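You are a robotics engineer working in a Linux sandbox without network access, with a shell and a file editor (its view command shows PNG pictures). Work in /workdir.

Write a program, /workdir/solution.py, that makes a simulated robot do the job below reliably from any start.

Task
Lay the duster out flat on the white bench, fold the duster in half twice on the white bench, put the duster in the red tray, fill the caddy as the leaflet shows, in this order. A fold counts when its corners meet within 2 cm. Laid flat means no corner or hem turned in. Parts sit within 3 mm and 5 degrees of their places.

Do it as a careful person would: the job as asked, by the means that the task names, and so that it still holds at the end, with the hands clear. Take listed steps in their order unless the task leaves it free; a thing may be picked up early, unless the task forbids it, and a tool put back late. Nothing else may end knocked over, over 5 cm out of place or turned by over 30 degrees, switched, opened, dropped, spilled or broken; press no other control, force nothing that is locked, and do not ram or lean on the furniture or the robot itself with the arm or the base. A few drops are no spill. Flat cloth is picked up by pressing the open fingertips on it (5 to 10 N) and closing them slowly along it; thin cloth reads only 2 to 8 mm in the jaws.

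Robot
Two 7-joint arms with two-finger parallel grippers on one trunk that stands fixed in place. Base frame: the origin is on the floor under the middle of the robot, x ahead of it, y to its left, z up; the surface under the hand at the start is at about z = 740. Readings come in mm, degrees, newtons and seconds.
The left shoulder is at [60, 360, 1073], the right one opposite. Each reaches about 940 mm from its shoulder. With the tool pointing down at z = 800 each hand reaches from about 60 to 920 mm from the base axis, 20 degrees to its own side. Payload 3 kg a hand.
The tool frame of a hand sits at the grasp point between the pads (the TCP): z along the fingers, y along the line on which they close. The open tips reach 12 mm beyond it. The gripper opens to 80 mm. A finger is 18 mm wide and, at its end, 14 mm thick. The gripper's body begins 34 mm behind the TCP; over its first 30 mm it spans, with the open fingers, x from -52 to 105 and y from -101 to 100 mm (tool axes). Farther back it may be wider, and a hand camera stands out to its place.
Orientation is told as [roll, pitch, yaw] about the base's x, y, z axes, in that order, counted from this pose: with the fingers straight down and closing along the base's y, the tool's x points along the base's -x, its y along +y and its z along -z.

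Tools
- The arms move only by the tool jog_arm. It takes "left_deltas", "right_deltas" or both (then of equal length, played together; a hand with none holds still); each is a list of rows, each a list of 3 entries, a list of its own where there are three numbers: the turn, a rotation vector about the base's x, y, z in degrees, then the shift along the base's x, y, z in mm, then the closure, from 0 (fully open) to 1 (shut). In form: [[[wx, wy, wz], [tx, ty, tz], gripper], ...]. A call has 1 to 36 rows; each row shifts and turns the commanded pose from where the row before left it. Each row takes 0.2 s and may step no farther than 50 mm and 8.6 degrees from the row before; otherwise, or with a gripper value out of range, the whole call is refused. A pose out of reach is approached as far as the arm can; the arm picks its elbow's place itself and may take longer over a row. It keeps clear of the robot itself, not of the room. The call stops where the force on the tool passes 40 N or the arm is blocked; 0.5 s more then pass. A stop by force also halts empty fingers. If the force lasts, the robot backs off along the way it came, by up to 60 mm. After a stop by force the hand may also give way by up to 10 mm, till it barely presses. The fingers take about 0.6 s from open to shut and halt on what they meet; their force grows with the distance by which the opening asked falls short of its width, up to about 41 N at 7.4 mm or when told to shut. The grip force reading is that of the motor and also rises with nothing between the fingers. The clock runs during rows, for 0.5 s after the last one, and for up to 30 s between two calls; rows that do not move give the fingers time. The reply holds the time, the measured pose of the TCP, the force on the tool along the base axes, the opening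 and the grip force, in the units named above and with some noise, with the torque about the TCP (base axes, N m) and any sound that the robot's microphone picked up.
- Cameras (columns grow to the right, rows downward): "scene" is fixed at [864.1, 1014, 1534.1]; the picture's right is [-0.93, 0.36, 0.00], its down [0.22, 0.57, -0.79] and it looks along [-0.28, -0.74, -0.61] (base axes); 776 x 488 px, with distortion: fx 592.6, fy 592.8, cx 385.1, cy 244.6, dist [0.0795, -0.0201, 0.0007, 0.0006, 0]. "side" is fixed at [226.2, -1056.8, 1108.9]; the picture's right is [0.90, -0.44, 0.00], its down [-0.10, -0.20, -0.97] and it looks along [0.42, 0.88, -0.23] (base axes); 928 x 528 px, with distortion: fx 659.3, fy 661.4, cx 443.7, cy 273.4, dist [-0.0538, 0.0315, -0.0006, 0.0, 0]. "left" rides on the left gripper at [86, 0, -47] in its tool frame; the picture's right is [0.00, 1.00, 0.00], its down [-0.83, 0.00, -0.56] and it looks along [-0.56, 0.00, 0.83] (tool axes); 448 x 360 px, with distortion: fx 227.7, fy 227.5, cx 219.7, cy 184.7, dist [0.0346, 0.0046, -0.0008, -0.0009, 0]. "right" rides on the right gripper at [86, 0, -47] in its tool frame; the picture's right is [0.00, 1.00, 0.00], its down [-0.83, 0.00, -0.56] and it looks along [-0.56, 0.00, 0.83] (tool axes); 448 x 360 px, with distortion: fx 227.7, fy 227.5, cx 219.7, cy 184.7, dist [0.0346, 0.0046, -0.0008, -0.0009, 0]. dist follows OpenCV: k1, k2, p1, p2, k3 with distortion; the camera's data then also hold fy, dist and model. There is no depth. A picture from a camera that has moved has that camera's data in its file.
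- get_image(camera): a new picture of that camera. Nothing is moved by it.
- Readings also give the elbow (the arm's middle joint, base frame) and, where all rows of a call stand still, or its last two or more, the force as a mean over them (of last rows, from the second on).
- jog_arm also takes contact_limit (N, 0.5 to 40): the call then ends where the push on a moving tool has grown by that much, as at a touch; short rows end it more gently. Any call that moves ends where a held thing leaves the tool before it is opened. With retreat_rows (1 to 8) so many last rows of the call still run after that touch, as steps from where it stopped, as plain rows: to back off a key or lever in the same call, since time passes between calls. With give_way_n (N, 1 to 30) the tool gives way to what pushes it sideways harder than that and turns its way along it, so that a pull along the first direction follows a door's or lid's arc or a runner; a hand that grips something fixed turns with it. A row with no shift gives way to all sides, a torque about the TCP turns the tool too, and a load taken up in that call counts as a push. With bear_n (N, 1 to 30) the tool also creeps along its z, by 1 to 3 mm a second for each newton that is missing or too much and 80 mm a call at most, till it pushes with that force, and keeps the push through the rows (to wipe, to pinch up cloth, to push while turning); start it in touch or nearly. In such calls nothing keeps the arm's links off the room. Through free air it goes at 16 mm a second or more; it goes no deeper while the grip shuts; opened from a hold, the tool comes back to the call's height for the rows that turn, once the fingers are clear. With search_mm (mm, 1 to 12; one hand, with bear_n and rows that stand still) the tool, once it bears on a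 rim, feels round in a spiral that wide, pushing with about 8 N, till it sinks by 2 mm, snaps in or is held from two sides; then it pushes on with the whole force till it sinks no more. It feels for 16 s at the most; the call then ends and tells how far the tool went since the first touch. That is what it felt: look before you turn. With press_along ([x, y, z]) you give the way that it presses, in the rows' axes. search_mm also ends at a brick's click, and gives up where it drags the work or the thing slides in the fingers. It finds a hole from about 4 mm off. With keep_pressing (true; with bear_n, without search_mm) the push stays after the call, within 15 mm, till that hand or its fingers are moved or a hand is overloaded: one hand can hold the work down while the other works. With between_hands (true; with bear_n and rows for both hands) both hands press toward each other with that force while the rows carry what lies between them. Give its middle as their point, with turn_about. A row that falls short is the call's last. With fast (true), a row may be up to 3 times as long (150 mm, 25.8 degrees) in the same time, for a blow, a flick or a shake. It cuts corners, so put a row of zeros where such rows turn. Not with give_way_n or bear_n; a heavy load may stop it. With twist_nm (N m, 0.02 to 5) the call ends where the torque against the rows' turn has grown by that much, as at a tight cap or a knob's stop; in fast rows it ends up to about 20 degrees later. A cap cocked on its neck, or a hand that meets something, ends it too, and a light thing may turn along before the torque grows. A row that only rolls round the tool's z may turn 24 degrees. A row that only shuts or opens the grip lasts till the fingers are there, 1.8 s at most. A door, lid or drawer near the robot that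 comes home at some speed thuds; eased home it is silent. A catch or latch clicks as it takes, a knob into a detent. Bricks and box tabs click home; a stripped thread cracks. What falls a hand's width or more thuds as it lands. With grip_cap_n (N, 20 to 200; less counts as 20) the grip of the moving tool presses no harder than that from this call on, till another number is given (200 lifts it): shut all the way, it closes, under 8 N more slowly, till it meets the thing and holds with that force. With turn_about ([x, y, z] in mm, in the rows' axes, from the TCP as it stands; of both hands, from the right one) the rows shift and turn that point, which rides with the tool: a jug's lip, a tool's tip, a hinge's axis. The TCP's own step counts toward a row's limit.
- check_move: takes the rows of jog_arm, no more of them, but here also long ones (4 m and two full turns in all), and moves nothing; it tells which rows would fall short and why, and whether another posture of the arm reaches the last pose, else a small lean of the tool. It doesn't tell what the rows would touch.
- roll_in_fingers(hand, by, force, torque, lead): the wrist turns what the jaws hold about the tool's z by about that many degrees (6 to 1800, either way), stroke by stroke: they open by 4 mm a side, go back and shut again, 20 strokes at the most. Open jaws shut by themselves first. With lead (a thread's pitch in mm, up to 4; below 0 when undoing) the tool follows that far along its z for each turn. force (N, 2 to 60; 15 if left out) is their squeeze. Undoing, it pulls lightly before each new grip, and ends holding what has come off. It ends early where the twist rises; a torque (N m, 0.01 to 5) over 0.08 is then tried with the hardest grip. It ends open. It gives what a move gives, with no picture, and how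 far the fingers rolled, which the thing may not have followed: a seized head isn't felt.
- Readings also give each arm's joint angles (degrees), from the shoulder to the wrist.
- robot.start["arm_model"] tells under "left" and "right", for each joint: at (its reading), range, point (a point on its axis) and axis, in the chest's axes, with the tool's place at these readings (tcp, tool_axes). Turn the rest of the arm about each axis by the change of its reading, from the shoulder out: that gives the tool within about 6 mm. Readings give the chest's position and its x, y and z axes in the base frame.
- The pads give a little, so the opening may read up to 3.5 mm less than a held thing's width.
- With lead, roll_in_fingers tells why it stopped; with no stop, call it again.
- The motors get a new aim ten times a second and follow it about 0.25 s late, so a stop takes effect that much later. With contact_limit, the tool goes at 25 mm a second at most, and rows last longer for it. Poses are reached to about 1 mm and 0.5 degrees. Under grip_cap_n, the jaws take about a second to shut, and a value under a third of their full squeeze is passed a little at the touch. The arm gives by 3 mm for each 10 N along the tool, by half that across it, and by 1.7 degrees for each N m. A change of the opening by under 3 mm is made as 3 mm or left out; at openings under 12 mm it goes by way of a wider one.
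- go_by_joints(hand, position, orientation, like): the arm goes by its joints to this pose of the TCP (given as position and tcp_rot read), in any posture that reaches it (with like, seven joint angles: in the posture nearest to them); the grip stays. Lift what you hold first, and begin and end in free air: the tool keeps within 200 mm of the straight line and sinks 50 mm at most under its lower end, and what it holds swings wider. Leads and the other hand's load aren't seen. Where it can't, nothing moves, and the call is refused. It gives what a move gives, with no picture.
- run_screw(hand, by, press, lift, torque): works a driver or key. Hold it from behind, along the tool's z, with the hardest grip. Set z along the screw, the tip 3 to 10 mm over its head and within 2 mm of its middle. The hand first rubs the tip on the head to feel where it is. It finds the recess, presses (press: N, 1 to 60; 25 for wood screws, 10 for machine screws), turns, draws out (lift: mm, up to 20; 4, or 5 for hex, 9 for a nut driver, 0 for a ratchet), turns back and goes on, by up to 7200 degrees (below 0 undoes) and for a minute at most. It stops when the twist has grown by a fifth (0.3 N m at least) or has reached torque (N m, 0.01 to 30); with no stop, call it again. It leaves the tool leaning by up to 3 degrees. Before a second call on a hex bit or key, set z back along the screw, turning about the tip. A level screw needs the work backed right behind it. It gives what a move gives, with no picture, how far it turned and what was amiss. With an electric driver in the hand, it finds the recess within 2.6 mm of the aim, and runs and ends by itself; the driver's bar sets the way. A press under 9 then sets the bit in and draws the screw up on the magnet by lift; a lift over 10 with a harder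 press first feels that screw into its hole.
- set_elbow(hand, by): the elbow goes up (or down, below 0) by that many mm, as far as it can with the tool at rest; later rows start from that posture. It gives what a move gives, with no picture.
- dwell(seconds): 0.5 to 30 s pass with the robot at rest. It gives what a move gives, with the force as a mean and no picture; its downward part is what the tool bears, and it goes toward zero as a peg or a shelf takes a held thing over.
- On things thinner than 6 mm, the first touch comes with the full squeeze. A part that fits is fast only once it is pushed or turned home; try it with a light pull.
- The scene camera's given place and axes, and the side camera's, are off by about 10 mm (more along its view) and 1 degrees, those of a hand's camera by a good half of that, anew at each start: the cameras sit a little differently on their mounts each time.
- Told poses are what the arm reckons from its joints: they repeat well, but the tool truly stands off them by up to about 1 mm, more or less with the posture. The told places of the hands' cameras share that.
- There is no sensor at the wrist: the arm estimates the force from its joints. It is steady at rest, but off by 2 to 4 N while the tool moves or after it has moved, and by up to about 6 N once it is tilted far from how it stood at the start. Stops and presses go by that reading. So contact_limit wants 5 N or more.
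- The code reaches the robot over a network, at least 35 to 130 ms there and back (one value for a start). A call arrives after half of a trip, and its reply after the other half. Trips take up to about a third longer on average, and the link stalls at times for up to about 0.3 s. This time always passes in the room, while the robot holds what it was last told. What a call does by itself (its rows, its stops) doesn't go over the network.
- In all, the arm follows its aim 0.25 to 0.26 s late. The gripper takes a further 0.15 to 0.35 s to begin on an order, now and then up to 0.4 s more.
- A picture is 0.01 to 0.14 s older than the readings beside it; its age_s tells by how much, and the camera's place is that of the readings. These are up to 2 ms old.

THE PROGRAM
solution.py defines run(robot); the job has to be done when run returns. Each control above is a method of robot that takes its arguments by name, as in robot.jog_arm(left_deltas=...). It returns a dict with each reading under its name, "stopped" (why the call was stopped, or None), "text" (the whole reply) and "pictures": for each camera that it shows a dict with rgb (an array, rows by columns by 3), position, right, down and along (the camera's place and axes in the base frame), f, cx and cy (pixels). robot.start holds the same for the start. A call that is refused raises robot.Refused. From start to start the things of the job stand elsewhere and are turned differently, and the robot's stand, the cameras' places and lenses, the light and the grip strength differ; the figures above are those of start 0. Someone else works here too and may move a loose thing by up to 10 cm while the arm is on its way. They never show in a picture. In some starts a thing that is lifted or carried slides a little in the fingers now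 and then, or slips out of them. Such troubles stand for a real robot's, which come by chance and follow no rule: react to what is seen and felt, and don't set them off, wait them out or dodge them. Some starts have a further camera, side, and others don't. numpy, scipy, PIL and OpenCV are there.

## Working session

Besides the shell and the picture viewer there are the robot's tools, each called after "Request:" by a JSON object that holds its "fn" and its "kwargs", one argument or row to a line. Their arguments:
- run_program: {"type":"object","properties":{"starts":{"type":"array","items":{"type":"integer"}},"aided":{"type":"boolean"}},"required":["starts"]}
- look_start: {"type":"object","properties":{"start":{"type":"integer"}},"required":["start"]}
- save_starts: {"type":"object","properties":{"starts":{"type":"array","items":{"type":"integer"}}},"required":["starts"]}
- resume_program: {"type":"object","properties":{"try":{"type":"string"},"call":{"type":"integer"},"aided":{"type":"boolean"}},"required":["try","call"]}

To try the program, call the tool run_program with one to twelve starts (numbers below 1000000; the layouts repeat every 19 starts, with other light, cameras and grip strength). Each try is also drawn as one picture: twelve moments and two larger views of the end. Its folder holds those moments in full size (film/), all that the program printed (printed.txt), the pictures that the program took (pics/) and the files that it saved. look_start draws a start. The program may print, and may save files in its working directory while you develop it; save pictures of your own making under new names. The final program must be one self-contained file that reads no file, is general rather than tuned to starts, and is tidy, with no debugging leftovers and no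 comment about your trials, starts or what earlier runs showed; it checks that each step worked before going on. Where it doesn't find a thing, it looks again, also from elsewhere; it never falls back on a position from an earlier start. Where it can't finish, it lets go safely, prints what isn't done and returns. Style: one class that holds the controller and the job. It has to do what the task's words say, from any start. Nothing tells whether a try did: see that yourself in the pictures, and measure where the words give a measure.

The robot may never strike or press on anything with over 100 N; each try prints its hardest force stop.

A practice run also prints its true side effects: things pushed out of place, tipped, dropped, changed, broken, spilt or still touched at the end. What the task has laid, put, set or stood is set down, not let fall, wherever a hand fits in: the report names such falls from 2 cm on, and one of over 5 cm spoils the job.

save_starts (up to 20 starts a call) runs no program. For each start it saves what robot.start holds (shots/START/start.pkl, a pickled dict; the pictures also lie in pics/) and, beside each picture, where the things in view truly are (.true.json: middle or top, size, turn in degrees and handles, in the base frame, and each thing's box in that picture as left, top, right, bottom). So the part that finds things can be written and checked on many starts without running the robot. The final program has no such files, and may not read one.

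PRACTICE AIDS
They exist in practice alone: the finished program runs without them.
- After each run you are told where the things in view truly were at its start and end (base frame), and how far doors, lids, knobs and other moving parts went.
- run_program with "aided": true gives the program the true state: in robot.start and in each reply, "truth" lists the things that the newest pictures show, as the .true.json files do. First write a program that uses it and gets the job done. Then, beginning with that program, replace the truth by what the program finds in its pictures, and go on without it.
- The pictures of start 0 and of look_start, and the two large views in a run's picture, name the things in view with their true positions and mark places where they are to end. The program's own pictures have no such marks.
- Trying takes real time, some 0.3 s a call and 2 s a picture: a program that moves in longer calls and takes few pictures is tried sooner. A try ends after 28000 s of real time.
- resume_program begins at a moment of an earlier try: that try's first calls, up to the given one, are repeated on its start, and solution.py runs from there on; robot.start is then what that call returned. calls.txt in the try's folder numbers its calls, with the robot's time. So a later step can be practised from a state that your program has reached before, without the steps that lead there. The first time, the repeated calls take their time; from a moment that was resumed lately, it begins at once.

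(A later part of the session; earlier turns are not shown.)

Request:
{"fn": "run_program", "kwargs": {
  "starts": [1,3,12,14,16,0,2,5,8,9,10,17],
  "aided": true
}}

```text
start 1: the program ran to its end; ended at 196 s after 120 calls; force stops 0; side effects: none; picture: runs/015_start1/film.png
truly, at the start (base frame, mm): duster middle [618.0, -84.0, 762.0], its own corners [[515.0, -71.0, 747.0], [587.0, -127.0, 741.0], [587.0, -180.0, 749.0], [633.0, 16.0, 741.0]], 21% lying open; white bench top [698.0, -50.0, 740.0], turned -90.0 degrees; red tray top [548.0, -375.0, 744.0], turned -90.0 degrees; cleaning caddy middle [615.0, 269.0, 757.0], turned 142.0 degrees; alcohol bottle middle [440.0, 329.0, 792.0], turned 83.0 degrees; swab tube middle [372.0, 362.0, 791.0], turned -125.0 degrees; contact cleaner can middle [422.0, 74.0, 794.0], turned 111.0 degrees; inspection loupe middle [432.0, 415.0, 769.0], turned 81.0 degrees; abrasive block middle [587.0, 87.0, 772.0], turned -123.0 degrees; grease pot middle [399.0, 484.0, 770.0], turned 10.0 degrees; terminal brush middle [522.0, 475.0, 781.0], turned 139.0 degrees; leaflet middle [860.0, 168.0, 873.0], turned -90.0 degrees; red tray middle [548.0, -375.0, 752.0], turned -90.0 degrees
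truly, at the end (base frame, mm): duster middle [618.0, -84.0, 762.0], its own corners [[515.0, -71.0, 747.0], [587.0, -127.0, 741.0], [587.0, -180.0, 749.0], [633.0, 16.0, 741.0]], 21% lying open; white bench top [698.0, -50.0, 740.0], turned -90.0 degrees; red tray top [548.0, -375.0, 744.0], turned -90.0 degrees; cleaning caddy middle [616.0, 269.0, 757.0], turned 142.0 degrees; alcohol bottle middle [655.0, 196.0, 796.0], turned 84.0 degrees; swab tube middle [612.0, 228.0, 795.0], turned -124.0 degrees; contact cleaner can middle [573.0, 259.0, 798.0], turned 110.0 degrees; inspection loupe middle [532.0, 290.0, 773.0], turned 96.0 degrees; abrasive block middle [693.0, 253.0, 776.0], turned 142.0 degrees; grease pot middle [636.0, 295.0, 774.0], turned -21.0 degrees; terminal brush middle [582.0, 338.0, 785.0], turned -38.0 degrees; leaflet middle [860.0, 168.0, 873.0], turned -90.0 degrees; red tray middle [548.0, -375.0, 752.0], turned -90.0 degrees

start 3: the program ran to its end; ended at 183 s after 120 calls; force stops 0; side effects: none; picture: runs/015_start3/film.png
truly, at the start (base frame, mm): duster middle [673.0, -46.0, 763.0], its own corners [[586.0, -3.0, 756.0], [635.0, -62.0, 741.0], [648.0, -121.0, 763.0], [695.0, 54.0, 741.0]], 24% lying open; white bench top [698.0, -50.0, 740.0], turned -90.0 degrees; red tray top [548.0, -375.0, 744.0], turned -90.0 degrees; cleaning caddy middle [662.0, 286.0, 757.0], turned -173.0 degrees; alcohol bottle middle [450.0, 202.0, 792.0], turned 91.0 degrees; swab tube middle [423.0, 260.0, 791.0], turned -133.0 degrees; contact cleaner can middle [561.0, 433.0, 794.0], turned 146.0 degrees; inspection loupe middle [428.0, -21.0, 769.0], turned -109.0 degrees; abrasive block middle [476.0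, 505.0, 772.0], turned 79.0 degrees; grease pot middle [444.0, 399.0, 770.0], turned 61.0 degrees; terminal brush middle [573.0, 63.0, 781.0], turned -148.0 degrees; red tray middle [548.0, -375.0, 752.0], turned -90.0 degrees
truly, at the end (base frame, mm): duster middle [673.0, -46.0, 763.0], its own corners [[586.0, -3.0, 756.0], [635.0, -62.0, 741.0], [648.0, -121.0, 763.0], [695.0, 54.0, 741.0]], 24% lying open; white bench top [698.0, -50.0, 740.0], turned -90.0 degrees; red tray top [548.0, -375.0, 744.0], turned -90.0 degrees; cleaning caddy middle [662.0, 286.0, 757.0], turned -173.0 degrees; alcohol bottle middle [742.0, 262.0, 796.0], turned 92.0 degrees; swab tube middle [688.0, 256.0, 795.0], turned -133.0 degrees; contact cleaner can middle [638.0, 249.0, 798.0], turned 146.0 degrees; inspection loupe middle [588.0, 243.0, 773.0], turned -109.0 degrees; abrasive block middle [728.0, 327.0, 776.0], turned 6.0 degrees; grease pot middle [658.0, 319.0, 774.0], turned 61.0 degrees; terminal brush middle [589.0, 311.0, 785.0], turned -172.0 degrees; leaflet middle [911.0, 301.0, 873.0], turned -96.0 degrees; red tray middle [548.0, -375.0, 752.0], turned -90.0 degrees

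start 12: the program ran to its end; ended at 196 s after 120 calls; force stops 0; side effects: none; picture: runs/015_start12/film.png
truly, at the start (base frame, mm): duster middle [670.0, 71.0, 764.0], its own corners [[584.0, 146.0, 745.0], [614.0, 53.0, 741.0], [631.0, 34.0, 751.0], [733.0, 156.0, 741.0]], 25% lying open; white bench top [698.0, 50.0, 740.0], turned -90.0 degrees; red tray top [548.0, -275.0, 744.0], turned -90.0 degrees; cleaning caddy middle [692.0, 369.0, 757.0], turned -61.0 degrees; alcohol bottle middle [384.0, 392.0, 792.0], turned 174.0 degrees; swab tube middle [554.0, 440.0, 791.0], turned 85.0 degrees; contact cleaner can middle [542.0, 288.0, 794.0], turned 110.0 degrees; inspection loupe middle [551.0, 186.0, 769.0], turned -135.0 degrees; abrasive block middle [401.0, 565.0, 772.0], turned -20.0 degrees; grease pot middle [457.0, 496.0, 770.0], turned 156.0 degrees; terminal brush middle [424.0, 233.0, 781.0], turned -162.0 degrees; red tray middle [548.0, -275.0, 752.0], turned -90.0 degrees
truly, at the end (base frame, mm): duster middle [670.0, 71.0, 764.0], its own corners [[584.0, 146.0, 745.0], [614.0, 53.0, 741.0], [631.0, 34.0, 751.0], [733.0, 156.0, 741.0]], 25% lying open; white bench top [698.0, 50.0, 740.0], turned -90.0 degrees; red tray top [548.0, -275.0, 744.0], turned -90.0 degrees; cleaning caddy middle [692.0, 369.0, 757.0], turned -61.0 degrees; alcohol bottle middle [682.0, 453.0, 796.0], turned 172.0 degrees; swab tube middle [711.0, 405.0, 795.0], turned 85.0 degrees; contact cleaner can middle [734.0, 362.0, 798.0], turned 115.0 degrees; inspection loupe middle [760.0, 316.0, 773.0], turned -135.0 degrees; abrasive block middle [628.0, 414.0, 776.0], turned -61.0 degrees; grease pot middle [663.0, 353.0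, 774.0], turned 156.0 degrees; terminal brush middle [696.0, 290.0, 785.0], turned -61.0 degrees; leaflet middle [931.0, 356.0, 873.0], turned -89.0 degrees; red tray middle [548.0, -275.0, 752.0], turned -90.0 degrees

start 14: the program ran to its end; ended at 214 s after 121 calls; force stops 0; side effects: none; picture: runs/015_start14/film.png
truly, at the start (base frame, mm): duster middle [607.0, -3.0, 762.0], its own corners [[516.0, 66.0, 750.0], [580.0, -25.0, 741.0], [570.0, -126.0, 741.0], [670.0, 80.0, 741.0]], 26% lying open; white bench top [698.0, 50.0, 740.0], turned -90.0 degrees; red tray top [548.0, -275.0, 744.0], turned -90.0 degrees; cleaning caddy middle [620.0, 453.0, 757.0], turned 106.0 degrees; alcohol bottle middle [478.0, 474.0, 792.0], turned 65.0 degrees; swab tube middle [490.0, 606.0, 791.0], turned 148.0 degrees; contact cleaner can middle [523.0, 145.0, 794.0], turned -116.0 degrees; inspection loupe middle [450.0, 317.0, 769.0], turned 26.0 degrees; abrasive block middle [518.0, 225.0, 772.0], turned 93.0 degrees; grease pot middle [440.0, 192.0, 770.0], turned -119.0 degrees; terminal brush middle [653.0, 139.0, 781.0], turned -38.0 degrees; red tray middle [548.0, -275.0, 752.0], turned -90.0 degrees; leaflet middle [835.0, 369.0, 873.0], turned -92.0 degrees
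truly, at the end (base frame, mm): duster middle [607.0, -3.0, 762.0], its own corners [[516.0, 66.0, 750.0], [580.0, -25.0, 741.0], [570.0, -126.0, 741.0], [670.0, 80.0, 741.0]], 26% lying open; white bench top [698.0, 50.0, 740.0], turned -90.0 degrees; red tray top [548.0, -275.0, 744.0], turned -90.0 degrees; cleaning caddy middle [618.0, 453.0, 757.0], turned 106.0 degrees; alcohol bottle middle [607.0, 370.0, 796.0], turned 65.0 degrees; swab tube middle [593.0, 423.0, 795.0], turned 149.0 degrees; contact cleaner can middle [578.0, 471.0, 798.0], turned -117.0 degrees; inspection loupe middle [563.0, 522.0, 773.0], turned 26.0 degrees; abrasive block middle [671.0, 395.0, 776.0], turned 106.0 degrees; grease pot middle [651.0, 462.0, 774.0], turned -14.0 degrees; terminal brush middle [633.0, 530.0, 785.0], turned 105.0 degrees; leaflet middle [835.0, 369.0, 873.0], turned -92.0 degrees; red tray middle [548.0, -275.0, 752.0], turned -90.0 degrees

start 16: the program ran to its end; ended at 604 s after 345 calls; force stops 0; side effects: none; picture: runs/015_start16/film.png
truly, at the start (base frame, mm): duster middle [564.0, -25.0, 764.0], its own corners [[486.0, 46.0, 759.0], [504.0, -37.0, 742.0], [513.0, -95.0, 773.0], [628.0, 65.0, 741.0]], 26% lying open; white bench top [698.0, 0.0, 740.0], turned -90.0 degrees; red tray top [548.0, -325.0, 744.0], turned -90.0 degrees; cleaning caddy middle [584.0, 216.0, 757.0], turned -98.0 degrees; alcohol bottle middle [543.0, 504.0, 792.0], turned -75.0 degrees; swab tube middle [454.0, 303.0, 791.0], turned 18.0 degrees; contact cleaner can middle [436.0, 405.0, 794.0], turned 51.0 degrees; inspection loupe middle [656.0, 380.0, 769.0], turned -7.0 degrees; abrasive block middle [457.0, 531.0, 772.0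], turned 159.0 degrees; grease pot middle [588.0, 391.0, 770.0], turned 2.0 degrees; terminal brush middle [465.0, 228.0, 781.0], turned -39.0 degrees; red tray middle [548.0, -325.0, 752.0], turned -90.0 degrees; leaflet middle [819.0, 330.0, 873.0], turned -87.0 degrees
truly, at the end (base frame, mm): duster middle [564.0, -25.0, 764.0], its own corners [[486.0, 46.0, 759.0], [504.0, -37.0, 742.0], [513.0, -95.0, 773.0], [628.0, 65.0, 741.0]], 26% lying open; white bench top [698.0, 0.0, 740.0], turned -90.0 degrees; red tray top [548.0, -325.0, 744.0], turned -90.0 degrees; cleaning caddy middle [584.0, 216.0, 757.0], turned -98.0 degrees; alcohol bottle middle [629.0, 288.0, 796.0], turned -76.0 degrees; swab tube middle [620.0, 233.0, 795.0], turned 18.0 degrees; contact cleaner can middle [417.0, 446.0, 757.0], turned 30.0 degrees; inspection loupe middle [605.0, 133.0, 773.0], turned 27.0 degrees; abrasive block middle [458.0, 533.0, 772.0], turned -173.0 degrees; grease pot middle [588.0, 391.0, 770.0], turned 2.0 degrees; terminal brush middle [465.0, 228.0, 781.0], turned -39.0 degrees; red tray middle [548.0, -325.0, 752.0], turned -90.0 degrees; leaflet middle [819.0, 330.0, 873.0], turned -87.0 degrees

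start 0: the program ran to its end; ended at 354 s after 184 calls; force stops 1, the hardest at 40 N; side effects: kit tray was pushed out of place; kit cloth is still touched; picture: runs/015_start0/film.png
truly, at the start (base frame, mm): duster middle [550.0, -4.0, 762.0], its own corners [[452.0, 65.0, 750.0], [511.0, -35.0, 742.0], [512.0, -84.0, 755.0], [622.0, 50.0, 741.0]], 28% lying open; white bench top [648.0, 50.0, 740.0], turned -90.0 degrees; red tray top [498.0, -275.0, 744.0], turned -90.0 degrees; cleaning caddy middle [621.0, 270.0, 757.0], turned -176.0 degrees; alcohol bottle middle [447.0, 396.0, 792.0], turned -6.0 degrees; swab tube middle [419.0, 326.0, 791.0], turned 10.0 degrees; contact cleaner can middle [482.0, 592.0, 794.0], turned -78.0 degrees; inspection loupe middle [414.0, 464.0, 769.0], turned 41.0 degrees; abrasive block middle [525.0, 416.0, 772.0], turned -118.0 degrees; grease pot middle [448.0, 218.0, 770.0], turned 63.0 degrees; terminal brush middle [355.0, 509.0, 781.0], turned -93.0 degrees; red tray middle [498.0, -275.0, 752.0], turned -90.0 degrees; leaflet middle [854.0, 342.0, 873.0], turned -87.0 degrees
truly, at the end (base frame, mm): duster middle [510.0, -310.0, 750.0], its own corners [[585.0, -278.0, 745.0], [407.0, -204.0, 741.0], [425.0, -205.0, 744.0], [618.0, -448.0, 757.0]], 35% lying open; white bench top [648.0, 50.0, 740.0], turned -90.0 degrees; red tray top [851.0, -393.0, 744.0], turned -90.0 degrees; cleaning caddy middle [621.0, 270.0, 757.0], turned -176.0 degrees; alcohol bottle middle [447.0, 396.0, 792.0], turned -6.0 degrees; swab tube middle [419.0, 326.0, 791.0], turned 10.0 degrees; contact cleaner can middle [482.0, 592.0, 794.0], turned -78.0 degrees; inspection loupe middle [414.0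, 464.0, 769.0], turned 41.0 degrees; abrasive block middle [525.0, 416.0, 772.0], turned -118.0 degrees; grease pot middle [448.0, 218.0, 770.0], turned 63.0 degrees; terminal brush middle [355.0, 509.0, 781.0], turned -93.0 degrees; red tray middle [851.0, -393.0, 752.0], turned -90.0 degrees

start 2: the program ran to its end; ended at 337 s after 174 calls; force stops 4, the hardest at 40 N; side effects: kit tray was pushed out of place; kit cloth is still touched; picture: runs/015_start2/film.png
truly, at the start (base frame, mm): duster middle [625.0, -122.0, 760.0], its own corners [[535.0, -35.0, 753.0], [558.0, -129.0, 742.0], [564.0, -223.0, 744.0], [697.0, -52.0, 741.0]], 24% lying open; white bench top [648.0, -50.0, 740.0], turned -90.0 degrees; red tray top [498.0, -375.0, 744.0], turned -90.0 degrees; cleaning caddy middle [627.0, 150.0, 757.0], turned -177.0 degrees; alcohol bottle middle [479.0, 39.0, 792.0], turned -163.0 degrees; swab tube middle [410.0, 399.0, 791.0], turned -166.0 degrees; contact cleaner can middle [435.0, 150.0, 794.0], turned -65.0 degrees; inspection loupe middle [435.0, 295.0, 769.0], turned 65.0 degrees; abrasive block middle [541.0, 294.0, 772.0], turned 130.0 degrees; grease pot middle [480.0, 481.0, 770.0], turned 82.0 degrees; terminal brush middle [360.0, 384.0, 781.0], turned 119.0 degrees; leaflet middle [866.0, 223.0, 873.0], turned -90.0 degrees; red tray middle [498.0, -375.0, 752.0], turned -90.0 degrees
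truly, at the end (base frame, mm): duster middle [592.0, -313.0, 747.0], its own corners [[666.0, -98.0, 748.0], [467.0, -323.0, 757.0], [638.0, -548.0, 752.0], [557.0, -254.0, 751.0]], 42% lying open; white bench top [648.0, -50.0, 740.0], turned -90.0 degrees; red tray top [856.0, -494.0, 744.0], turned -90.0 degrees; cleaning caddy middle [627.0, 150.0, 757.0], turned -177.0 degrees; alcohol bottle middle [479.0, 39.0, 792.0], turned -163.0 degrees; swab tube middle [410.0, 399.0, 791.0], turned -166.0 degrees; contact cleaner can middle [435.0, 150.0, 794.0], turned -65.0 degrees; inspection loupe middle [435.0, 295.0, 769.0], turned 65.0 degrees; abrasive block middle [541.0, 294.0, 772.0], turned 130.0 degrees; grease pot middle [480.0, 481.0, 770.0], turned 82.0 degrees; terminal brush middle [360.0, 384.0, 781.0], turned 119.0 degrees; red tray middle [856.0, -494.0, 752.0], turned -90.0 degrees; leaflet middle [866.0, 223.0, 873.0], turned -90.0 degrees

start 5: the program ran to its end; ended at 355 s after 181 calls; force stops 2, the hardest at 40 N; side effects: kit tray was pushed out of place; kit cloth is still touched; picture: runs/015_start5/film.png
truly, at the start (base frame, mm): duster middle [614.0, -78.0, 764.0], its own corners [[524.0, -16.0, 752.0], [551.0, -94.0, 742.0], [565.0, -138.0, 741.0], [667.0, -25.0, 741.0]], 23% lying open; white bench top [748.0, -50.0, 740.0], turned -90.0 degrees; red tray top [598.0, -375.0, 744.0], turned -90.0 degrees; cleaning caddy middle [704.0, 179.0, 757.0], turned 116.0 degrees; alcohol bottle middle [466.0, 270.0, 792.0], turned 69.0 degrees; swab tube middle [494.0, 371.0, 791.0], turned 94.0 degrees; contact cleaner can middle [554.0, 224.0, 794.0], turned 12.0 degrees; inspection loupe middle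 [516.0, 74.0, 769.0], turned -83.0 degrees; abrasive block middle [478.0, 438.0, 772.0], turned 157.0 degrees; grease pot middle [601.0, 347.0, 770.0], turned -19.0 degrees; terminal brush middle [539.0, 133.0, 781.0], turned 179.0 degrees; red tray middle [598.0, -375.0, 752.0], turned -90.0 degrees; leaflet middle [953.0, 213.0, 873.0], turned -98.0 degrees
truly, at the end (base frame, mm): duster middle [535.0, -173.0, 1018.0], its own corners [[508.0, -58.0, 826.0], [535.0, -98.0, 1133.0], [534.0, -368.0, 1106.0], [525.0, -78.0, 1080.0]], 15% lying open; white bench top [748.0, -50.0, 740.0], turned -90.0 degrees; red tray top [946.0, -492.0, 744.0], turned -90.0 degrees; cleaning caddy middle [704.0, 179.0, 757.0], turned 116.0 degrees; alcohol bottle middle [466.0, 270.0, 792.0], turned 69.0 degrees; swab tube middle [494.0, 371.0, 791.0], turned 94.0 degrees; contact cleaner can middle [554.0, 224.0, 794.0], turned 12.0 degrees; inspection loupe middle [516.0, 74.0, 769.0], turned -83.0 degrees; abrasive block middle [478.0, 438.0, 772.0], turned 157.0 degrees; grease pot middle [601.0, 347.0, 770.0], turned -19.0 degrees; terminal brush middle [539.0, 133.0, 781.0], turned 179.0 degrees

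start 8: the program ran to its end; ended at 326 s after 166 calls; force stops 0; side effects: kit tray was pushed out of place; kit cloth is still touched; picture: runs/015_start8/film.png
truly, at the start (base frame, mm): duster middle [676.0, 35.0, 765.0], its own corners [[589.0, 96.0, 752.0], [617.0, 19.0, 755.0], [612.0, -38.0, 741.0], [725.0, 128.0, 741.0]], 23% lying open; white bench top [748.0, 50.0, 740.0], turned -90.0 degrees; red tray top [598.0, -275.0, 744.0], turned -90.0 degrees; cleaning caddy middle [729.0, 270.0, 757.0], turned 75.0 degrees; alcohol bottle middle [626.0, 464.0, 792.0], turned 160.0 degrees; swab tube middle [537.0, 111.0, 791.0], turned -91.0 degrees; contact cleaner can middle [494.0, 430.0, 794.0], turned -141.0 degrees; inspection loupe middle [531.0, 255.0, 769.0], turned 39.0 degrees; abrasive block middle [595.0, 558.0, 772.0], turned 48.0 degrees; grease pot middle [707.0, 508.0, 770.0], turned 25.0 degrees; terminal brush middle [563.0, 491.0, 781.0], turned -69.0 degrees; red tray middle [598.0, -275.0, 752.0], turned -90.0 degrees
truly, at the end (base frame, mm): duster middle [599.0, -276.0, 754.0], its own corners [[728.0, -421.0, 762.0], [575.0, -295.0, 746.0], [498.0, -138.0, 770.0], [609.0, -134.0, 748.0]], 35% lying open; white bench top [748.0, 50.0, 740.0], turned -90.0 degrees; red tray top [950.0, -394.0, 744.0], turned -90.0 degrees; cleaning caddy middle [729.0, 270.0, 757.0], turned 75.0 degrees; alcohol bottle middle [626.0, 464.0, 792.0], turned 160.0 degrees; swab tube middle [537.0, 111.0, 791.0], turned -91.0 degrees; contact cleaner can middle [494.0, 430.0, 794.0], turned -141.0 degrees; inspection loupe middle [531.0, 255.0, 769.0], turned 39.0 degrees; abrasive block middle [595.0, 558.0, 772.0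], turned 48.0 degrees; grease pot middle [707.0, 508.0, 770.0], turned 25.0 degrees; terminal brush middle [563.0, 491.0, 781.0], turned -69.0 degrees; red tray middle [950.0, -394.0, 752.0], turned -90.0 degrees

start 9: the program ran to its end; ended at 348 s after 189 calls; force stops 5, the hardest at 40 N; side effects: kit tray was pushed out of place; kit cloth is still touched; picture: runs/015_start9/film.png
truly, at the start (base frame, mm): duster middle [452.0, -127.0, 763.0], its own corners [[359.0, -64.0, 752.0], [406.0, -143.0, 757.0], [414.0, -190.0, 756.0], [524.0, -72.0, 741.0]], 26% lying open; white bench top [598.0, -50.0, 740.0], turned -90.0 degrees; red tray top [448.0, -375.0, 744.0], turned -90.0 degrees; cleaning caddy middle [528.0, 171.0, 757.0], turned 105.0 degrees; alcohol bottle middle [351.0, 209.0, 792.0], turned 8.0 degrees; swab tube middle [381.0, 494.0, 791.0], turned -41.0 degrees; contact cleaner can middle [332.0, 322.0, 794.0], turned -30.0 degrees; inspection loupe middle [395.0, 305.0, 769.0], turned 2.0 degrees; abrasive block middle [563.0, 401.0, 772.0], turned 174.0 degrees; grease pot middle [388.0, 53.0, 770.0], turned 99.0 degrees; terminal brush middle [477.0, 453.0, 781.0], turned -1.0 degrees; red tray middle [448.0, -375.0, 752.0], turned -90.0 degrees; leaflet middle [780.0, 196.0, 873.0], turned -89.0 degrees
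truly, at the end (base frame, mm): duster middle [361.0, -181.0, 996.0], its own corners [[356.0, -167.0, 1233.0], [380.0, -179.0, 911.0], [339.0, -105.0, 786.0], [431.0, -183.0, 939.0]], 10% lying open; white bench top [598.0, -50.0, 740.0], turned -90.0 degrees; red tray top [812.0, -501.0, 744.0], turned -93.0 degrees; cleaning caddy middle [528.0, 171.0, 757.0], turned 105.0 degrees; alcohol bottle middle [351.0, 209.0, 792.0], turned 8.0 degrees; swab tube middle [381.0, 494.0, 791.0], turned -41.0 degrees; contact cleaner can middle [332.0, 322.0, 794.0], turned -30.0 degrees; inspection loupe middle [395.0, 305.0, 769.0], turned 2.0 degrees; abrasive block middle [563.0, 401.0, 772.0], turned 174.0 degrees; grease pot middle [388.0, 53.0, 770.0], turned 99.0 degrees; terminal brush middle [477.0, 453.0, 781.0], turned -1.0 degrees; leaflet middle [780.0, 196.0, 873.0], turned -89.0 degrees

start 10: the program ran to its end; ended at 342 s after 160 calls; force stops 0; side effects: kit tray was pushed out of place; picture: runs/015_start10/film.png
truly, at the start (base frame, mm): duster middle [624.0, -121.0, 763.0], its own corners [[550.0, -24.0, 741.0], [583.0, -131.0, 741.0], [564.0, -223.0, 742.0], [707.0, -76.0, 741.0]], 28% lying open; white bench top [748.0, -50.0, 740.0], turned -90.0 degrees; red tray top [598.0, -375.0, 744.0], turned -90.0 degrees; cleaning caddy middle [720.0, 296.0, 757.0], turned 38.0 degrees; alcohol bottle middle [424.0, 51.0, 792.0], turned 112.0 degrees; swab tube middle [543.0, 407.0, 791.0], turned 70.0 degrees; contact cleaner can middle [493.0, 125.0, 794.0], turned -135.0 degrees; inspection loupe middle [443.0, 259.0, 769.0], turned 122.0 degrees; abrasive block middle [518.0, 330.0, 772.0], turned 28.0 degrees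; grease pot middle [640.0, 71.0, 770.0], turned -168.0 degrees; terminal brush middle [708.0, 56.0, 781.0], turned -96.0 degrees; red tray middle [598.0, -375.0, 752.0], turned -90.0 degrees
truly, at the end (base frame, mm): duster middle [684.0, -293.0, 745.0], its own corners [[633.0, -218.0, 745.0], [746.0, -501.0, 754.0], [496.0, -314.0, 753.0], [703.0, -64.0, 742.0]], 65% lying open; white bench top [748.0, -50.0, 740.0], turned -90.0 degrees; red tray top [946.0, -492.0, 744.0], turned -90.0 degrees; cleaning caddy middle [720.0, 296.0, 757.0], turned 38.0 degrees; alcohol bottle middle [424.0, 51.0, 792.0], turned 112.0 degrees; swab tube middle [543.0, 407.0, 791.0], turned 70.0 degrees; contact cleaner can middle [493.0, 125.0, 794.0], turned -135.0 degrees; inspection loupe middle [443.0, 259.0, 769.0], turned 122.0 degrees; abrasive block middle [518.0, 330.0, 772.0], turned 28.0 degrees; grease pot middle [640.0, 71.0, 770.0], turned -168.0 degrees; terminal brush middle [708.0, 56.0, 781.0], turned -96.0 degrees; leaflet middle [971.0, 241.0, 873.0], turned -91.0 degrees

start 17: the program ran to its end; ended at 368 s after 218 calls; force stops 7, the hardest at 40 N; side effects: kit tray was pushed out of place; kit tray is still touched; kit cloth is still touched; picture: runs/015_start17/film.png
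truly, at the start (base frame, mm): duster middle [489.0, -39.0, 763.0], its own corners [[382.0, -2.0, 757.0], [453.0, -66.0, 750.0], [462.0, -127.0, 758.0], [541.0, 44.0, 741.0]], 28% lying open; white bench top [598.0, -50.0, 740.0], turned -90.0 degrees; red tray top [448.0, -375.0, 744.0], turned -90.0 degrees; cleaning caddy middle [583.0, 359.0, 757.0], turned -18.0 degrees; alcohol bottle middle [295.0, 4.0, 792.0], turned -6.0 degrees; swab tube middle [302.0, 119.0, 791.0], turned 82.0 degrees; contact cleaner can middle [524.0, 51.0, 794.0], turned 27.0 degrees; inspection loupe middle [514.0, 118.0, 769.0], turned -49.0 degrees; abrasive block middle [630.0, 114.0, 772.0], turned -26.0 degrees; grease pot middle [447.0, 201.0, 770.0], turned -146.0 degrees; terminal brush middle [417.0, 80.0, 781.0], turned -93.0 degrees; red tray middle [448.0, -375.0, 752.0], turned -90.0 degrees; leaflet middle [833.0, 282.0, 873.0], turned -91.0 degrees
truly, at the end (base frame, mm): duster middle [507.0, -288.0, 742.0], its own corners [[648.0, -448.0, 748.0], [351.0, -459.0, 741.0], [337.0, -122.0, 741.0], [641.0, -133.0, 745.0]], 96% lying open; red tray top [828.0, -494.0, 744.0], turned -90.0 degrees; cleaning caddy middle [583.0, 359.0, 757.0], turned -18.0 degrees; alcohol bottle middle [295.0, 4.0, 792.0], turned -6.0 degrees; swab tube middle [302.0, 119.0, 791.0], turned 82.0 degrees; contact cleaner can middle [524.0, 51.0, 794.0], turned 27.0 degrees; inspection loupe middle [514.0, 118.0, 769.0], turned -49.0 degrees; abrasive block middle [630.0, 114.0, 772.0], turned -26.0 degrees; grease pot middle [447.0, 201.0, 770.0], turned -146.0 degrees; terminal brush middle [417.0, 80.0, 781.0], turned -93.0 degrees; red tray middle [828.0, -494.0, 752.0], turned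 -90.0 degrees
```

```bash
cd /workdir; grep -h SURVEY runs/015_*/log.txt | cut -c17-250 | tr -d "'" | sed 's/, /,/g' | head -12; grep -v "joints\|part \|hunt\|PUT" runs/015_start14/log.txt | cut -c1-190 | tail -n +4 | head -44; echo; grep -h "searched" runs/015_start{1,3,12}/log.txt | wc -l; grep -h "pocket err" runs/015_start{1,3,12}/log.txt | sed 's/.*caddy //' | cut -c1-110 | head -21
```

```text
 SURVEY edges -1 0 {caddy: [0.8,0.8],tray: [-1.1,1.4],block: [0.3,1.4],pot: [0.3,1.7],bottle: [0.7,0.9],loupe: [-0.3,1.5],brush: [1.3,0.7],tube: [0.5,1.2],can: [0.2,1.6]}
 SURVEY edges 1 0 {caddy: [1.5,-0.3],tray: [1.2,1.2],block: [0.8,0.0],loupe: [1.2,-0.3],tube: [1.3,-0.4],bottle: [0.9,-0.2],brush: [2.0,-0.1],pot: [1.3,0.3],can: [0.8,0.1]}
 SURVEY edges 1 0 {caddy: [0.7,0.0],tray: [1.4,0.9],block: [0.6,-0.7],loupe: [0.9,0.2],pot: [0.1,0.6],brush: [0.2,-0.3],tube: [1.0,-1.2],bottle: [0.7,-0.8],can: [0.2,-0.6]}
 SURVEY edges 2 1 {caddy: [-0.0,-0.3],tray: [1.9,2.2],brush: [1.5,0.3],loupe: [0.6,0.2],block: [1.2,-0.8],bottle: [1.5,-0.5],pot: [1.3,-0.7],tube: [0.9,-0.6],can: [0.7,-0.4]}
 SURVEY edges 0 0 {caddy: [-0.2,1.8],tray: [0.3,0.7],block: [0.6,1.8],pot: [0.6,2.1],loupe: [0.5,2.0],brush: [0.1,1.9],bottle: [0.1,0.8],can: [0.7,1.3],tube: [0.6,0.4]}
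 SURVEY edges 0 2 {caddy: [-301.5,298.4],tray: [0.2,2.7],block: [7.1,9.7],bottle: [9.0,6.1],brush: [1.6,-4.2],loupe: [8.8,1.4],can: [5.4,3.2],tube: [7.2,-7.6],pot: [9.0,2.9]}
 SURVEY edges -1 -1 {caddy: [-0.6,0.4],tray: [-0.8,0.1],block: [-0.6,0.9],pot: [-0.4,1.2],loupe: [-0.9,0.6],bottle: [-0.8,0.3],brush: [-1.0,1.5],can: [-0.7,0.0],tube: [-0.5,1.8]}
 SURVEY edges 3 -2 {caddy: [94.9,6.3],tray: [2.8,-0.6],block: [1.3,2.2],loupe: [0.3,2.9],brush: [-2.5,2.2],tube: [-4.2,3.4],bottle: [-4.8,2.9],can: [-3.7,1.5],pot: [-1.2,-0.7]}
 SURVEY edges 0 -2 {caddy: [-0.7,0.5],tray: [0.2,-0.9],block: [-0.3,0.1],brush: [-0.5,1.5],tube: [-0.2,0.8],pot: [-0.2,-0.2],loupe: [-0.6,-0.0],bottle: [-0.3,0.3],can: [-0.6,-0.4]}
 SURVEY edges 2 -1 {caddy: [1.8,-0.4],tray: [1.7,-0.1],brush: [1.6,0.5],block: [1.1,0.4],loupe: [1.0,-0.4],bottle: [1.1,0.2],tube: [3.3,-0.6],pot: [2.0,-0.1],can: [1.0,-0.2]}
 SURVEY edges 2 0 {caddy: [0.9,-0.6],tray: [2.3,0.8],loupe: [0.2,0.1],block: [-0.0,-0.6],brush: [0.5,-0.8],bottle: [0.7,0.1],tube: [0.0,0.8],can: [0.3,-0.7],pot: [0.8,-1.0]}
 SURVEY edges -1 -1 {caddy: [-0.1,0.9],tray: [-0.9,0.5],loupe: [0.1,1.0],block: [-0.6,1.1],pot: [-0.2,1.2],bottle: [0.1,0.7],brush: [0.1,1.1],can: [-0.3,0.2],tube: [-0.8,1.0]}
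[ 24  35.5|  90] take loupe 180 0 0.78 [ 0.3 -0.8 19. ] [0.78] err [0.8 1.3 7.4]
[ 27  40.8|  96] gripped 29.2 [1.2, 0.0, 0.6]
[ 29  44.0| 108] caddy 180 [ 0.2 -0.4 -0. ] [0.99] err [ 0.   1.4 -0.4] pocket err [0.4 1.7]
[ 32  52.1| 124] STOP stopped in row 8 (left hand): the force on the tool changed by as much as was asked; the c [565. 522. 791.] [1.6, -0.3, 0.3]
[ 32  52.1| 124] seat loupe [-0.7  0.3  0.1] [1.6, -0.3, 0.3] 29.2
[ 38  59.3| 139] take can 180 0 0.58 [ -0.4  -0.7 -14.1] [0.81] err [ 0.4  0.7 83. ]
[ 41  64.7| 145] gripped 29.4 [-0.8, -0.5, 4.8]
[ 43  68.5| 157] caddy 180 [-0.   0.1  0. ] [0.96] err [ 0.   1.4 -0.4] pocket err [0.1 1.7]
[ 46  75.7| 171] STOP stopped in row 8 (left hand): the force on the tool changed by as much as was asked; the c [579. 472. 843.] [0.9, -0.2, 2.2]
[ 46  75.7| 171] seat can [-0.7  0.3  2. ] [0.9, -0.2, 2.2] 29.4
[ 52  81.3| 182] take tube 150 0 0.54 [-1.3  0.9  9.2] [0.86] err [-0.6  1.3  3.5]
[ 55  86.6| 190] gripped 26.1 [0.2, 0.0, 0.1]
[ 57  90.0| 201] caddy 150 [ 0.  -0.3 -0. ] [0.98] err [ 0.   1.2 -0.4] pocket err [-0.2  1.4]
[ 60  99.1| 218] STOP stopped in row 8 (left hand): the force on the tool changed by as much as was asked; the c [593. 424. 835.] [0.3, 0.6, 1.4]
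[ 60  99.1| 218] seat tube [ 0.1  0.3 -0.2] [0.3, 0.6, 1.4] 26.3
[ 66 104.8| 229] take bottle 165 0 0.63 [-0.2 -0.3 -6. ] [0.93] err [ -0.1   0.5 -65.2]
[ 69 110.1| 238] gripped 21.3 [1.0, -0.7, 8.6]
[ 71 113.1| 247] caddy 165 [0.1 0.4 0. ] [0.99] err [ 0.1  1.6 -0.4] pocket err [-0.4  1.7]
[ 74 121.7| 268] STOP stopped in row 7 (left hand): the force on the tool changed by as much as was asked; the c [608. 371. 841.] [1.2, -0.2, 0.9]
[ 74 121.7| 268] seat bottle [ 0.3 -0.8  3.4] [1.2, -0.2, 0.9] 21.3
[ 80 128.2| 282] take pot 105 -20 0.75 [-0.6 -0.5 53.1] [0.98] err [ -0.    1.6 -50.7]
[ 83 133.4| 290] gripped 44.5 [0.3, -0.8, 0.5]
[ 85 138.2| 303] caddy 210 [-0.1  0.2  0. ] [0.91] err [-0.1  1.8 -0.3] pocket err [-0.   1.6]
[ 87 144.9| 316] STOP stopped in row 7 (left hand): the force on the tool changed by as much as was asked; the c [651. 463. 817.] [0.3, 0.9, 0.4]
[ 88 154.2| 337] STOP stopped in row 3 (left hand): it sank and bears again, or is held from two sides; the comm [649. 462. 794.] [0.3, -0.3, 0.1]
[ 88 154.2| 337] searched [-3.4 -2.3  0.7] time: 154.2
left_position: [648.8, 461.5, 793.7]
left_tcp_rot: [0.0, 19.0, 30.3]
left_wrist_force: [0.3, -0.3, 0.1]
left_mean force: [-0.35, -1.79, 6.29]
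left_torque: [0.02, -0.12, -0.01]
left_grip_wi
[ 89 155.5| 341] STOP stopped in row 2 (left hand): the force on the tool changed by as much as was asked; the c [649. 461. 794.] [0.5, -0.7, 0.2]
[ 89 155.5| 341] seat pot [-3.3 -2.6  0.7] [0.5, -0.7, 0.2] 44.5
[ 95 162.0| 353] take block 183.09126668627 -10 0.82 [ 0.1 -0.5  0. ] [1.] err [0.7 1.3 0.1]
[ 98 167.4| 361] gripped 39.8 [1.0, -0.4, 0.4]
[100 170.8| 371] caddy 195.65044216790125 [-0.8 -1.1 -0. ] [0.97] err [ 1.1  0.7 -0.4] pocket err [0.8 0.4]
[103 180.1| 393] STOP stopped in row 9 (left hand): the force on the tool changed by as much as was asked; the c [671. 396. 799.] [0.2, -0.9, 0.6]
[103 180.1| 393] seat block [0.2 0.2 1.1] [0.2, -0.9, 0.6] 39.8
[109 189.1| 410] take brush 411.96777334366163 0 0.81 [-0.9 -0.9  0.8] [0.92] err [-0.8  1.   0.8]
[112 194.1| 416] gripped 29.0 [2.3, -0.3, 0.4]
[114 199.5| 431] caddy 195.63450717844898 [-0.   0.3  0. ] [0.97] err [ 1.1  1.  -0.3] pocket err [1.6 0.9]
[117 208.6| 449] STOP stopped in row 8 (left hand): the force on the tool changed by as much as was asked; the c [633. 530. 815.] [1.0, 0.9, 1.0]
[117 208.6| 449] seat brush [ 0.1 -0.2  0.4] [1.0, 0.9, 1.0] 29.0

0
105 [ 0.4 -0.8 -0. ] [0.97] err [ 1.8 -1.1  0.2] pocket err [ 1.8 -1.3]
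165 [ 0.2  0.4 -0. ] [0.99] err [ 2.  -0.6  0.2] pocket err [ 2.  -0.7]
180 [-0.7  0.6  0. ] [0.99] err [ 1.3 -0.   0.2] pocket err [ 1.5 -0. ]
195 [0.2 0.  0. ] [0.98] err [ 1.5 -0.   0.2] pocket err [1.8 0.2]
75 [-0.5 -1.   0. ] [0.89] err [ 1.  -1.   0.3] pocket err [ 0.9 -0.9]
412.25503414344416 [-0.1 -0.6 -0.1] [0.89] err [ 0.9 -1.6  0.2] pocket err [ 0.7 -1.7]
412.1869803776789 [0.4 0.8 0. ] [0.9] err [ 1.3 -0.8  0.2] pocket err [ 1.4 -0.6]
165 [ 1.7 -0.4 -0.3] [0.99] err [ 1.   0.1 -0.4] pocket err [0.7 0.7]
195 [-0.9  0.6  0.2] [0.99] err [ 0.1  0.8 -0.3] pocket err [-0.   0.9]
180 [-0.4 -0.5 -0.1] [1.] err [-0.3  0.3 -0.3] pocket err [-0.4  0.1]
180 [0.4 0.1 0.1] [0.99] err [ 0.2  0.4 -0.2] pocket err [0.1 0.1]
120 [-0.4 -1.2  0.1] [0.87] err [-0.3 -0.8 -0.1] pocket err [-0.2 -0.8]
456.85871476597146 [-0.3 -0.7 -0.1] [0.84] err [-0.6 -1.5 -0.2] pocket err [-0.4 -1.7]
456.79596904867094 [0.5 0.7 0.1] [0.88] err [-0.1 -0.8 -0.1] pocket err [-0.1 -0.6]
150 [-0.  -0.3 -0. ] [1.] err [-0.1 -0.7  0.2] pocket err [ 0.1 -0.4]
195 [-0.  0.  0.] [0.97] err [-0.1 -0.6  0.2] pocket err [-0.1 -0.5]
165 [ 0.3 -0.   0. ] [0.96] err [ 0.2 -0.6  0.2] pocket err [ 0.1 -0.6]
180 [-0.3  0.1 -0. ] [0.94] err [-0.  -0.5  0.2] pocket err [-0.4 -0.6]
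225 [-0.1  0.1  0. ] [0.9] err [-0.1 -0.5  0.2] pocket err [-0.1 -0.6]
569.2303728309431 [0.3 0.2 0. ] [0.9] err [ 0.2 -0.3  0.3] pocket err [ 0.  -0.5]
569.2540330674412 [-0.3 -0.2 -0. ] [0.88] err [-0.1 -0.5  0.2] pocket err [ 0.2 -0.5]
```

```bash
cd /workdir; grep -v "joints\|part \|hunt" runs/015_start16/log.txt | cut -c1-190 | sed -n 4,40p
```

```text
[ 19  21.4|  72] SURVEY edges 0 2 {'caddy': [-301.5, 298.4], 'tray': [0.2, 2.7], 'block': [7.1, 9.7], 'bottle': [9.0, 6.1], 'brush': [1.6, -4.2], 'loupe': [8.8, 1.4], 'can': [5.4, 3.2], 'tub
[ 22  30.0|  84] left unwound [30.0, -30.0, -10.0, 146.0, -6.0, 63.0, -65.0]
[ 26  34.4|  94] take loupe 180 -10 0.79 [ 11.9   0.4 -30.1] [0.8] err [20.7  1.7 15.7]
[ 29  39.2| 100] gripped 0.0 [0.8, -2.6, -1.2]
[ 31  42.4| 105] PUT loupe False [(16.5, 180, 180, -10)]
[ 43  63.3| 154] caddy [585.  217.1  81.5] [0.99 0.84 0.71 1.   0.69 0.99] [ 1.5  6.7 -3.2  0.6 -0.5 -0.4]
[ 47  72.7| 173] take can 195 0 0.56 [1.3 0.3 9.8] [0.88] err [  2.2   1.4 -48.7]
[ 50  77.9| 179] gripped 29.2 [-0.6, -2.2, 4.6]
[ 51  79.8| 185] STOP stopped in row 7 (left hand): the held thing left the tool; the commanded pose is now the  [485. 348. 955.] [0.4, -1.1, -0.7]
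[ 53  82.4| 188] PUT can False [(17.5, 195, 195, 0)]
[ 65 103.6| 235] caddy [584.8 216.8  81.4] [0.99 0.84 0.7  1.   0.74 1.  ] [ 2.6  7.4 -4.   0.6 -0.7 -0.3]
[ 73 119.5| 265] take tube 195 0 0.34 [  1.9   0.6 -25. ] [0.69] err [  2.9   1.2 -45.1]
[ 76 124.3| 271] gripped 26.5 [0.9, -1.1, 0.1]
[ 78 126.9| 281] caddy 195 [ 0.3  0.7 -0.4] [0.93] err [ 1.1  1.5 -1. ] pocket err [1.4 0.9]
[ 81 133.6| 294] STOP stopped in row 9 (left hand): the force on the tool changed by as much as was asked; the c [624. 234. 835.] [0.3, -0.6, 0.0]
[ 81 133.6| 294] seat tube [ 1.4 -0.3  0.3] [0.3, -0.6, 0.0] 26.5
[ 83 136.0| 298] PUT tube True [(17.5, 195, 195, 0)]
[ 87 139.9| 306] take bottle 135 0 0.61 [ 1.5 -1.2 -7.8] [0.96] err [ 2.9 -0.9 67.9]
[ 90 144.6| 314] gripped 21.5 [-0.1, -1.3, 7.4]
[ 92 148.0| 325] caddy 135 [ 0.7 -1.2  0.4] [0.98] err [ 1.8  0.3 -0.6] pocket err [ 2.6 -0.2]
[ 95 156.5| 344] STOP stopped in row 8 (left hand): the force on the tool changed by as much as was asked; the c [632. 286. 842.] [1.9, -1.9, -1.2]
[ 95 156.5| 344] seat bottle [ 0.8 -0.4  3.9] [1.9, -1.9, -1.2] 21.5
[ 97 159.1| 347] PUT bottle True [(17.5, 135, 135, 0)]
[101 162.2| 356] take loupe 135 0 0.77 [ 0.7 -1.4 57.7] [0.88] err [ 3.1 -0.2 31. ]
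[104 167.3| 362] gripped 29.5 [0.2, -0.2, 0.2]
[106 170.9| 374] caddy 135 [0.5 1.1 0.1] [0.97] err [ 2.3  1.4 -0.5] pocket err [1.6 1.2]
[108 177.6| 387] STOP stopped in row 7 (left hand): the force on the tool changed by as much as was asked; the c [608. 133. 817.] [-0.8, -2.9, 0.6]
[109 181.4| 396] STOP stopped in row 3 (left hand): it sank and bears again, or is held from two sides; the comm [607. 131. 791.] [-0.4, -2.1, -0.4]
[109 181.4| 396] searched [-0.9 -2.6 -0.4] time: 181.4
left_position: [607.3, 131.4, 790.6]
left_tcp_rot: [0.5, 0.6, -44.8]
left_wrist_force: [-0.4, -2.1, -0.4]
left_mean force: [-1.36, -2.81, 2.61]
left_torque: [0.35, -0.05, 0.18]
left_grip_w
[110 182.7| 401] STOP stopped in row 2 (left hand): the force on the tool changed by as much as was asked; the c [607. 131. 791.] [-0.4, -2.0, -0.7]
[110 182.7| 401] seat loupe [-0.9 -2.6 -0.4] [-0.4, -2.0, -0.7] 29.5
```

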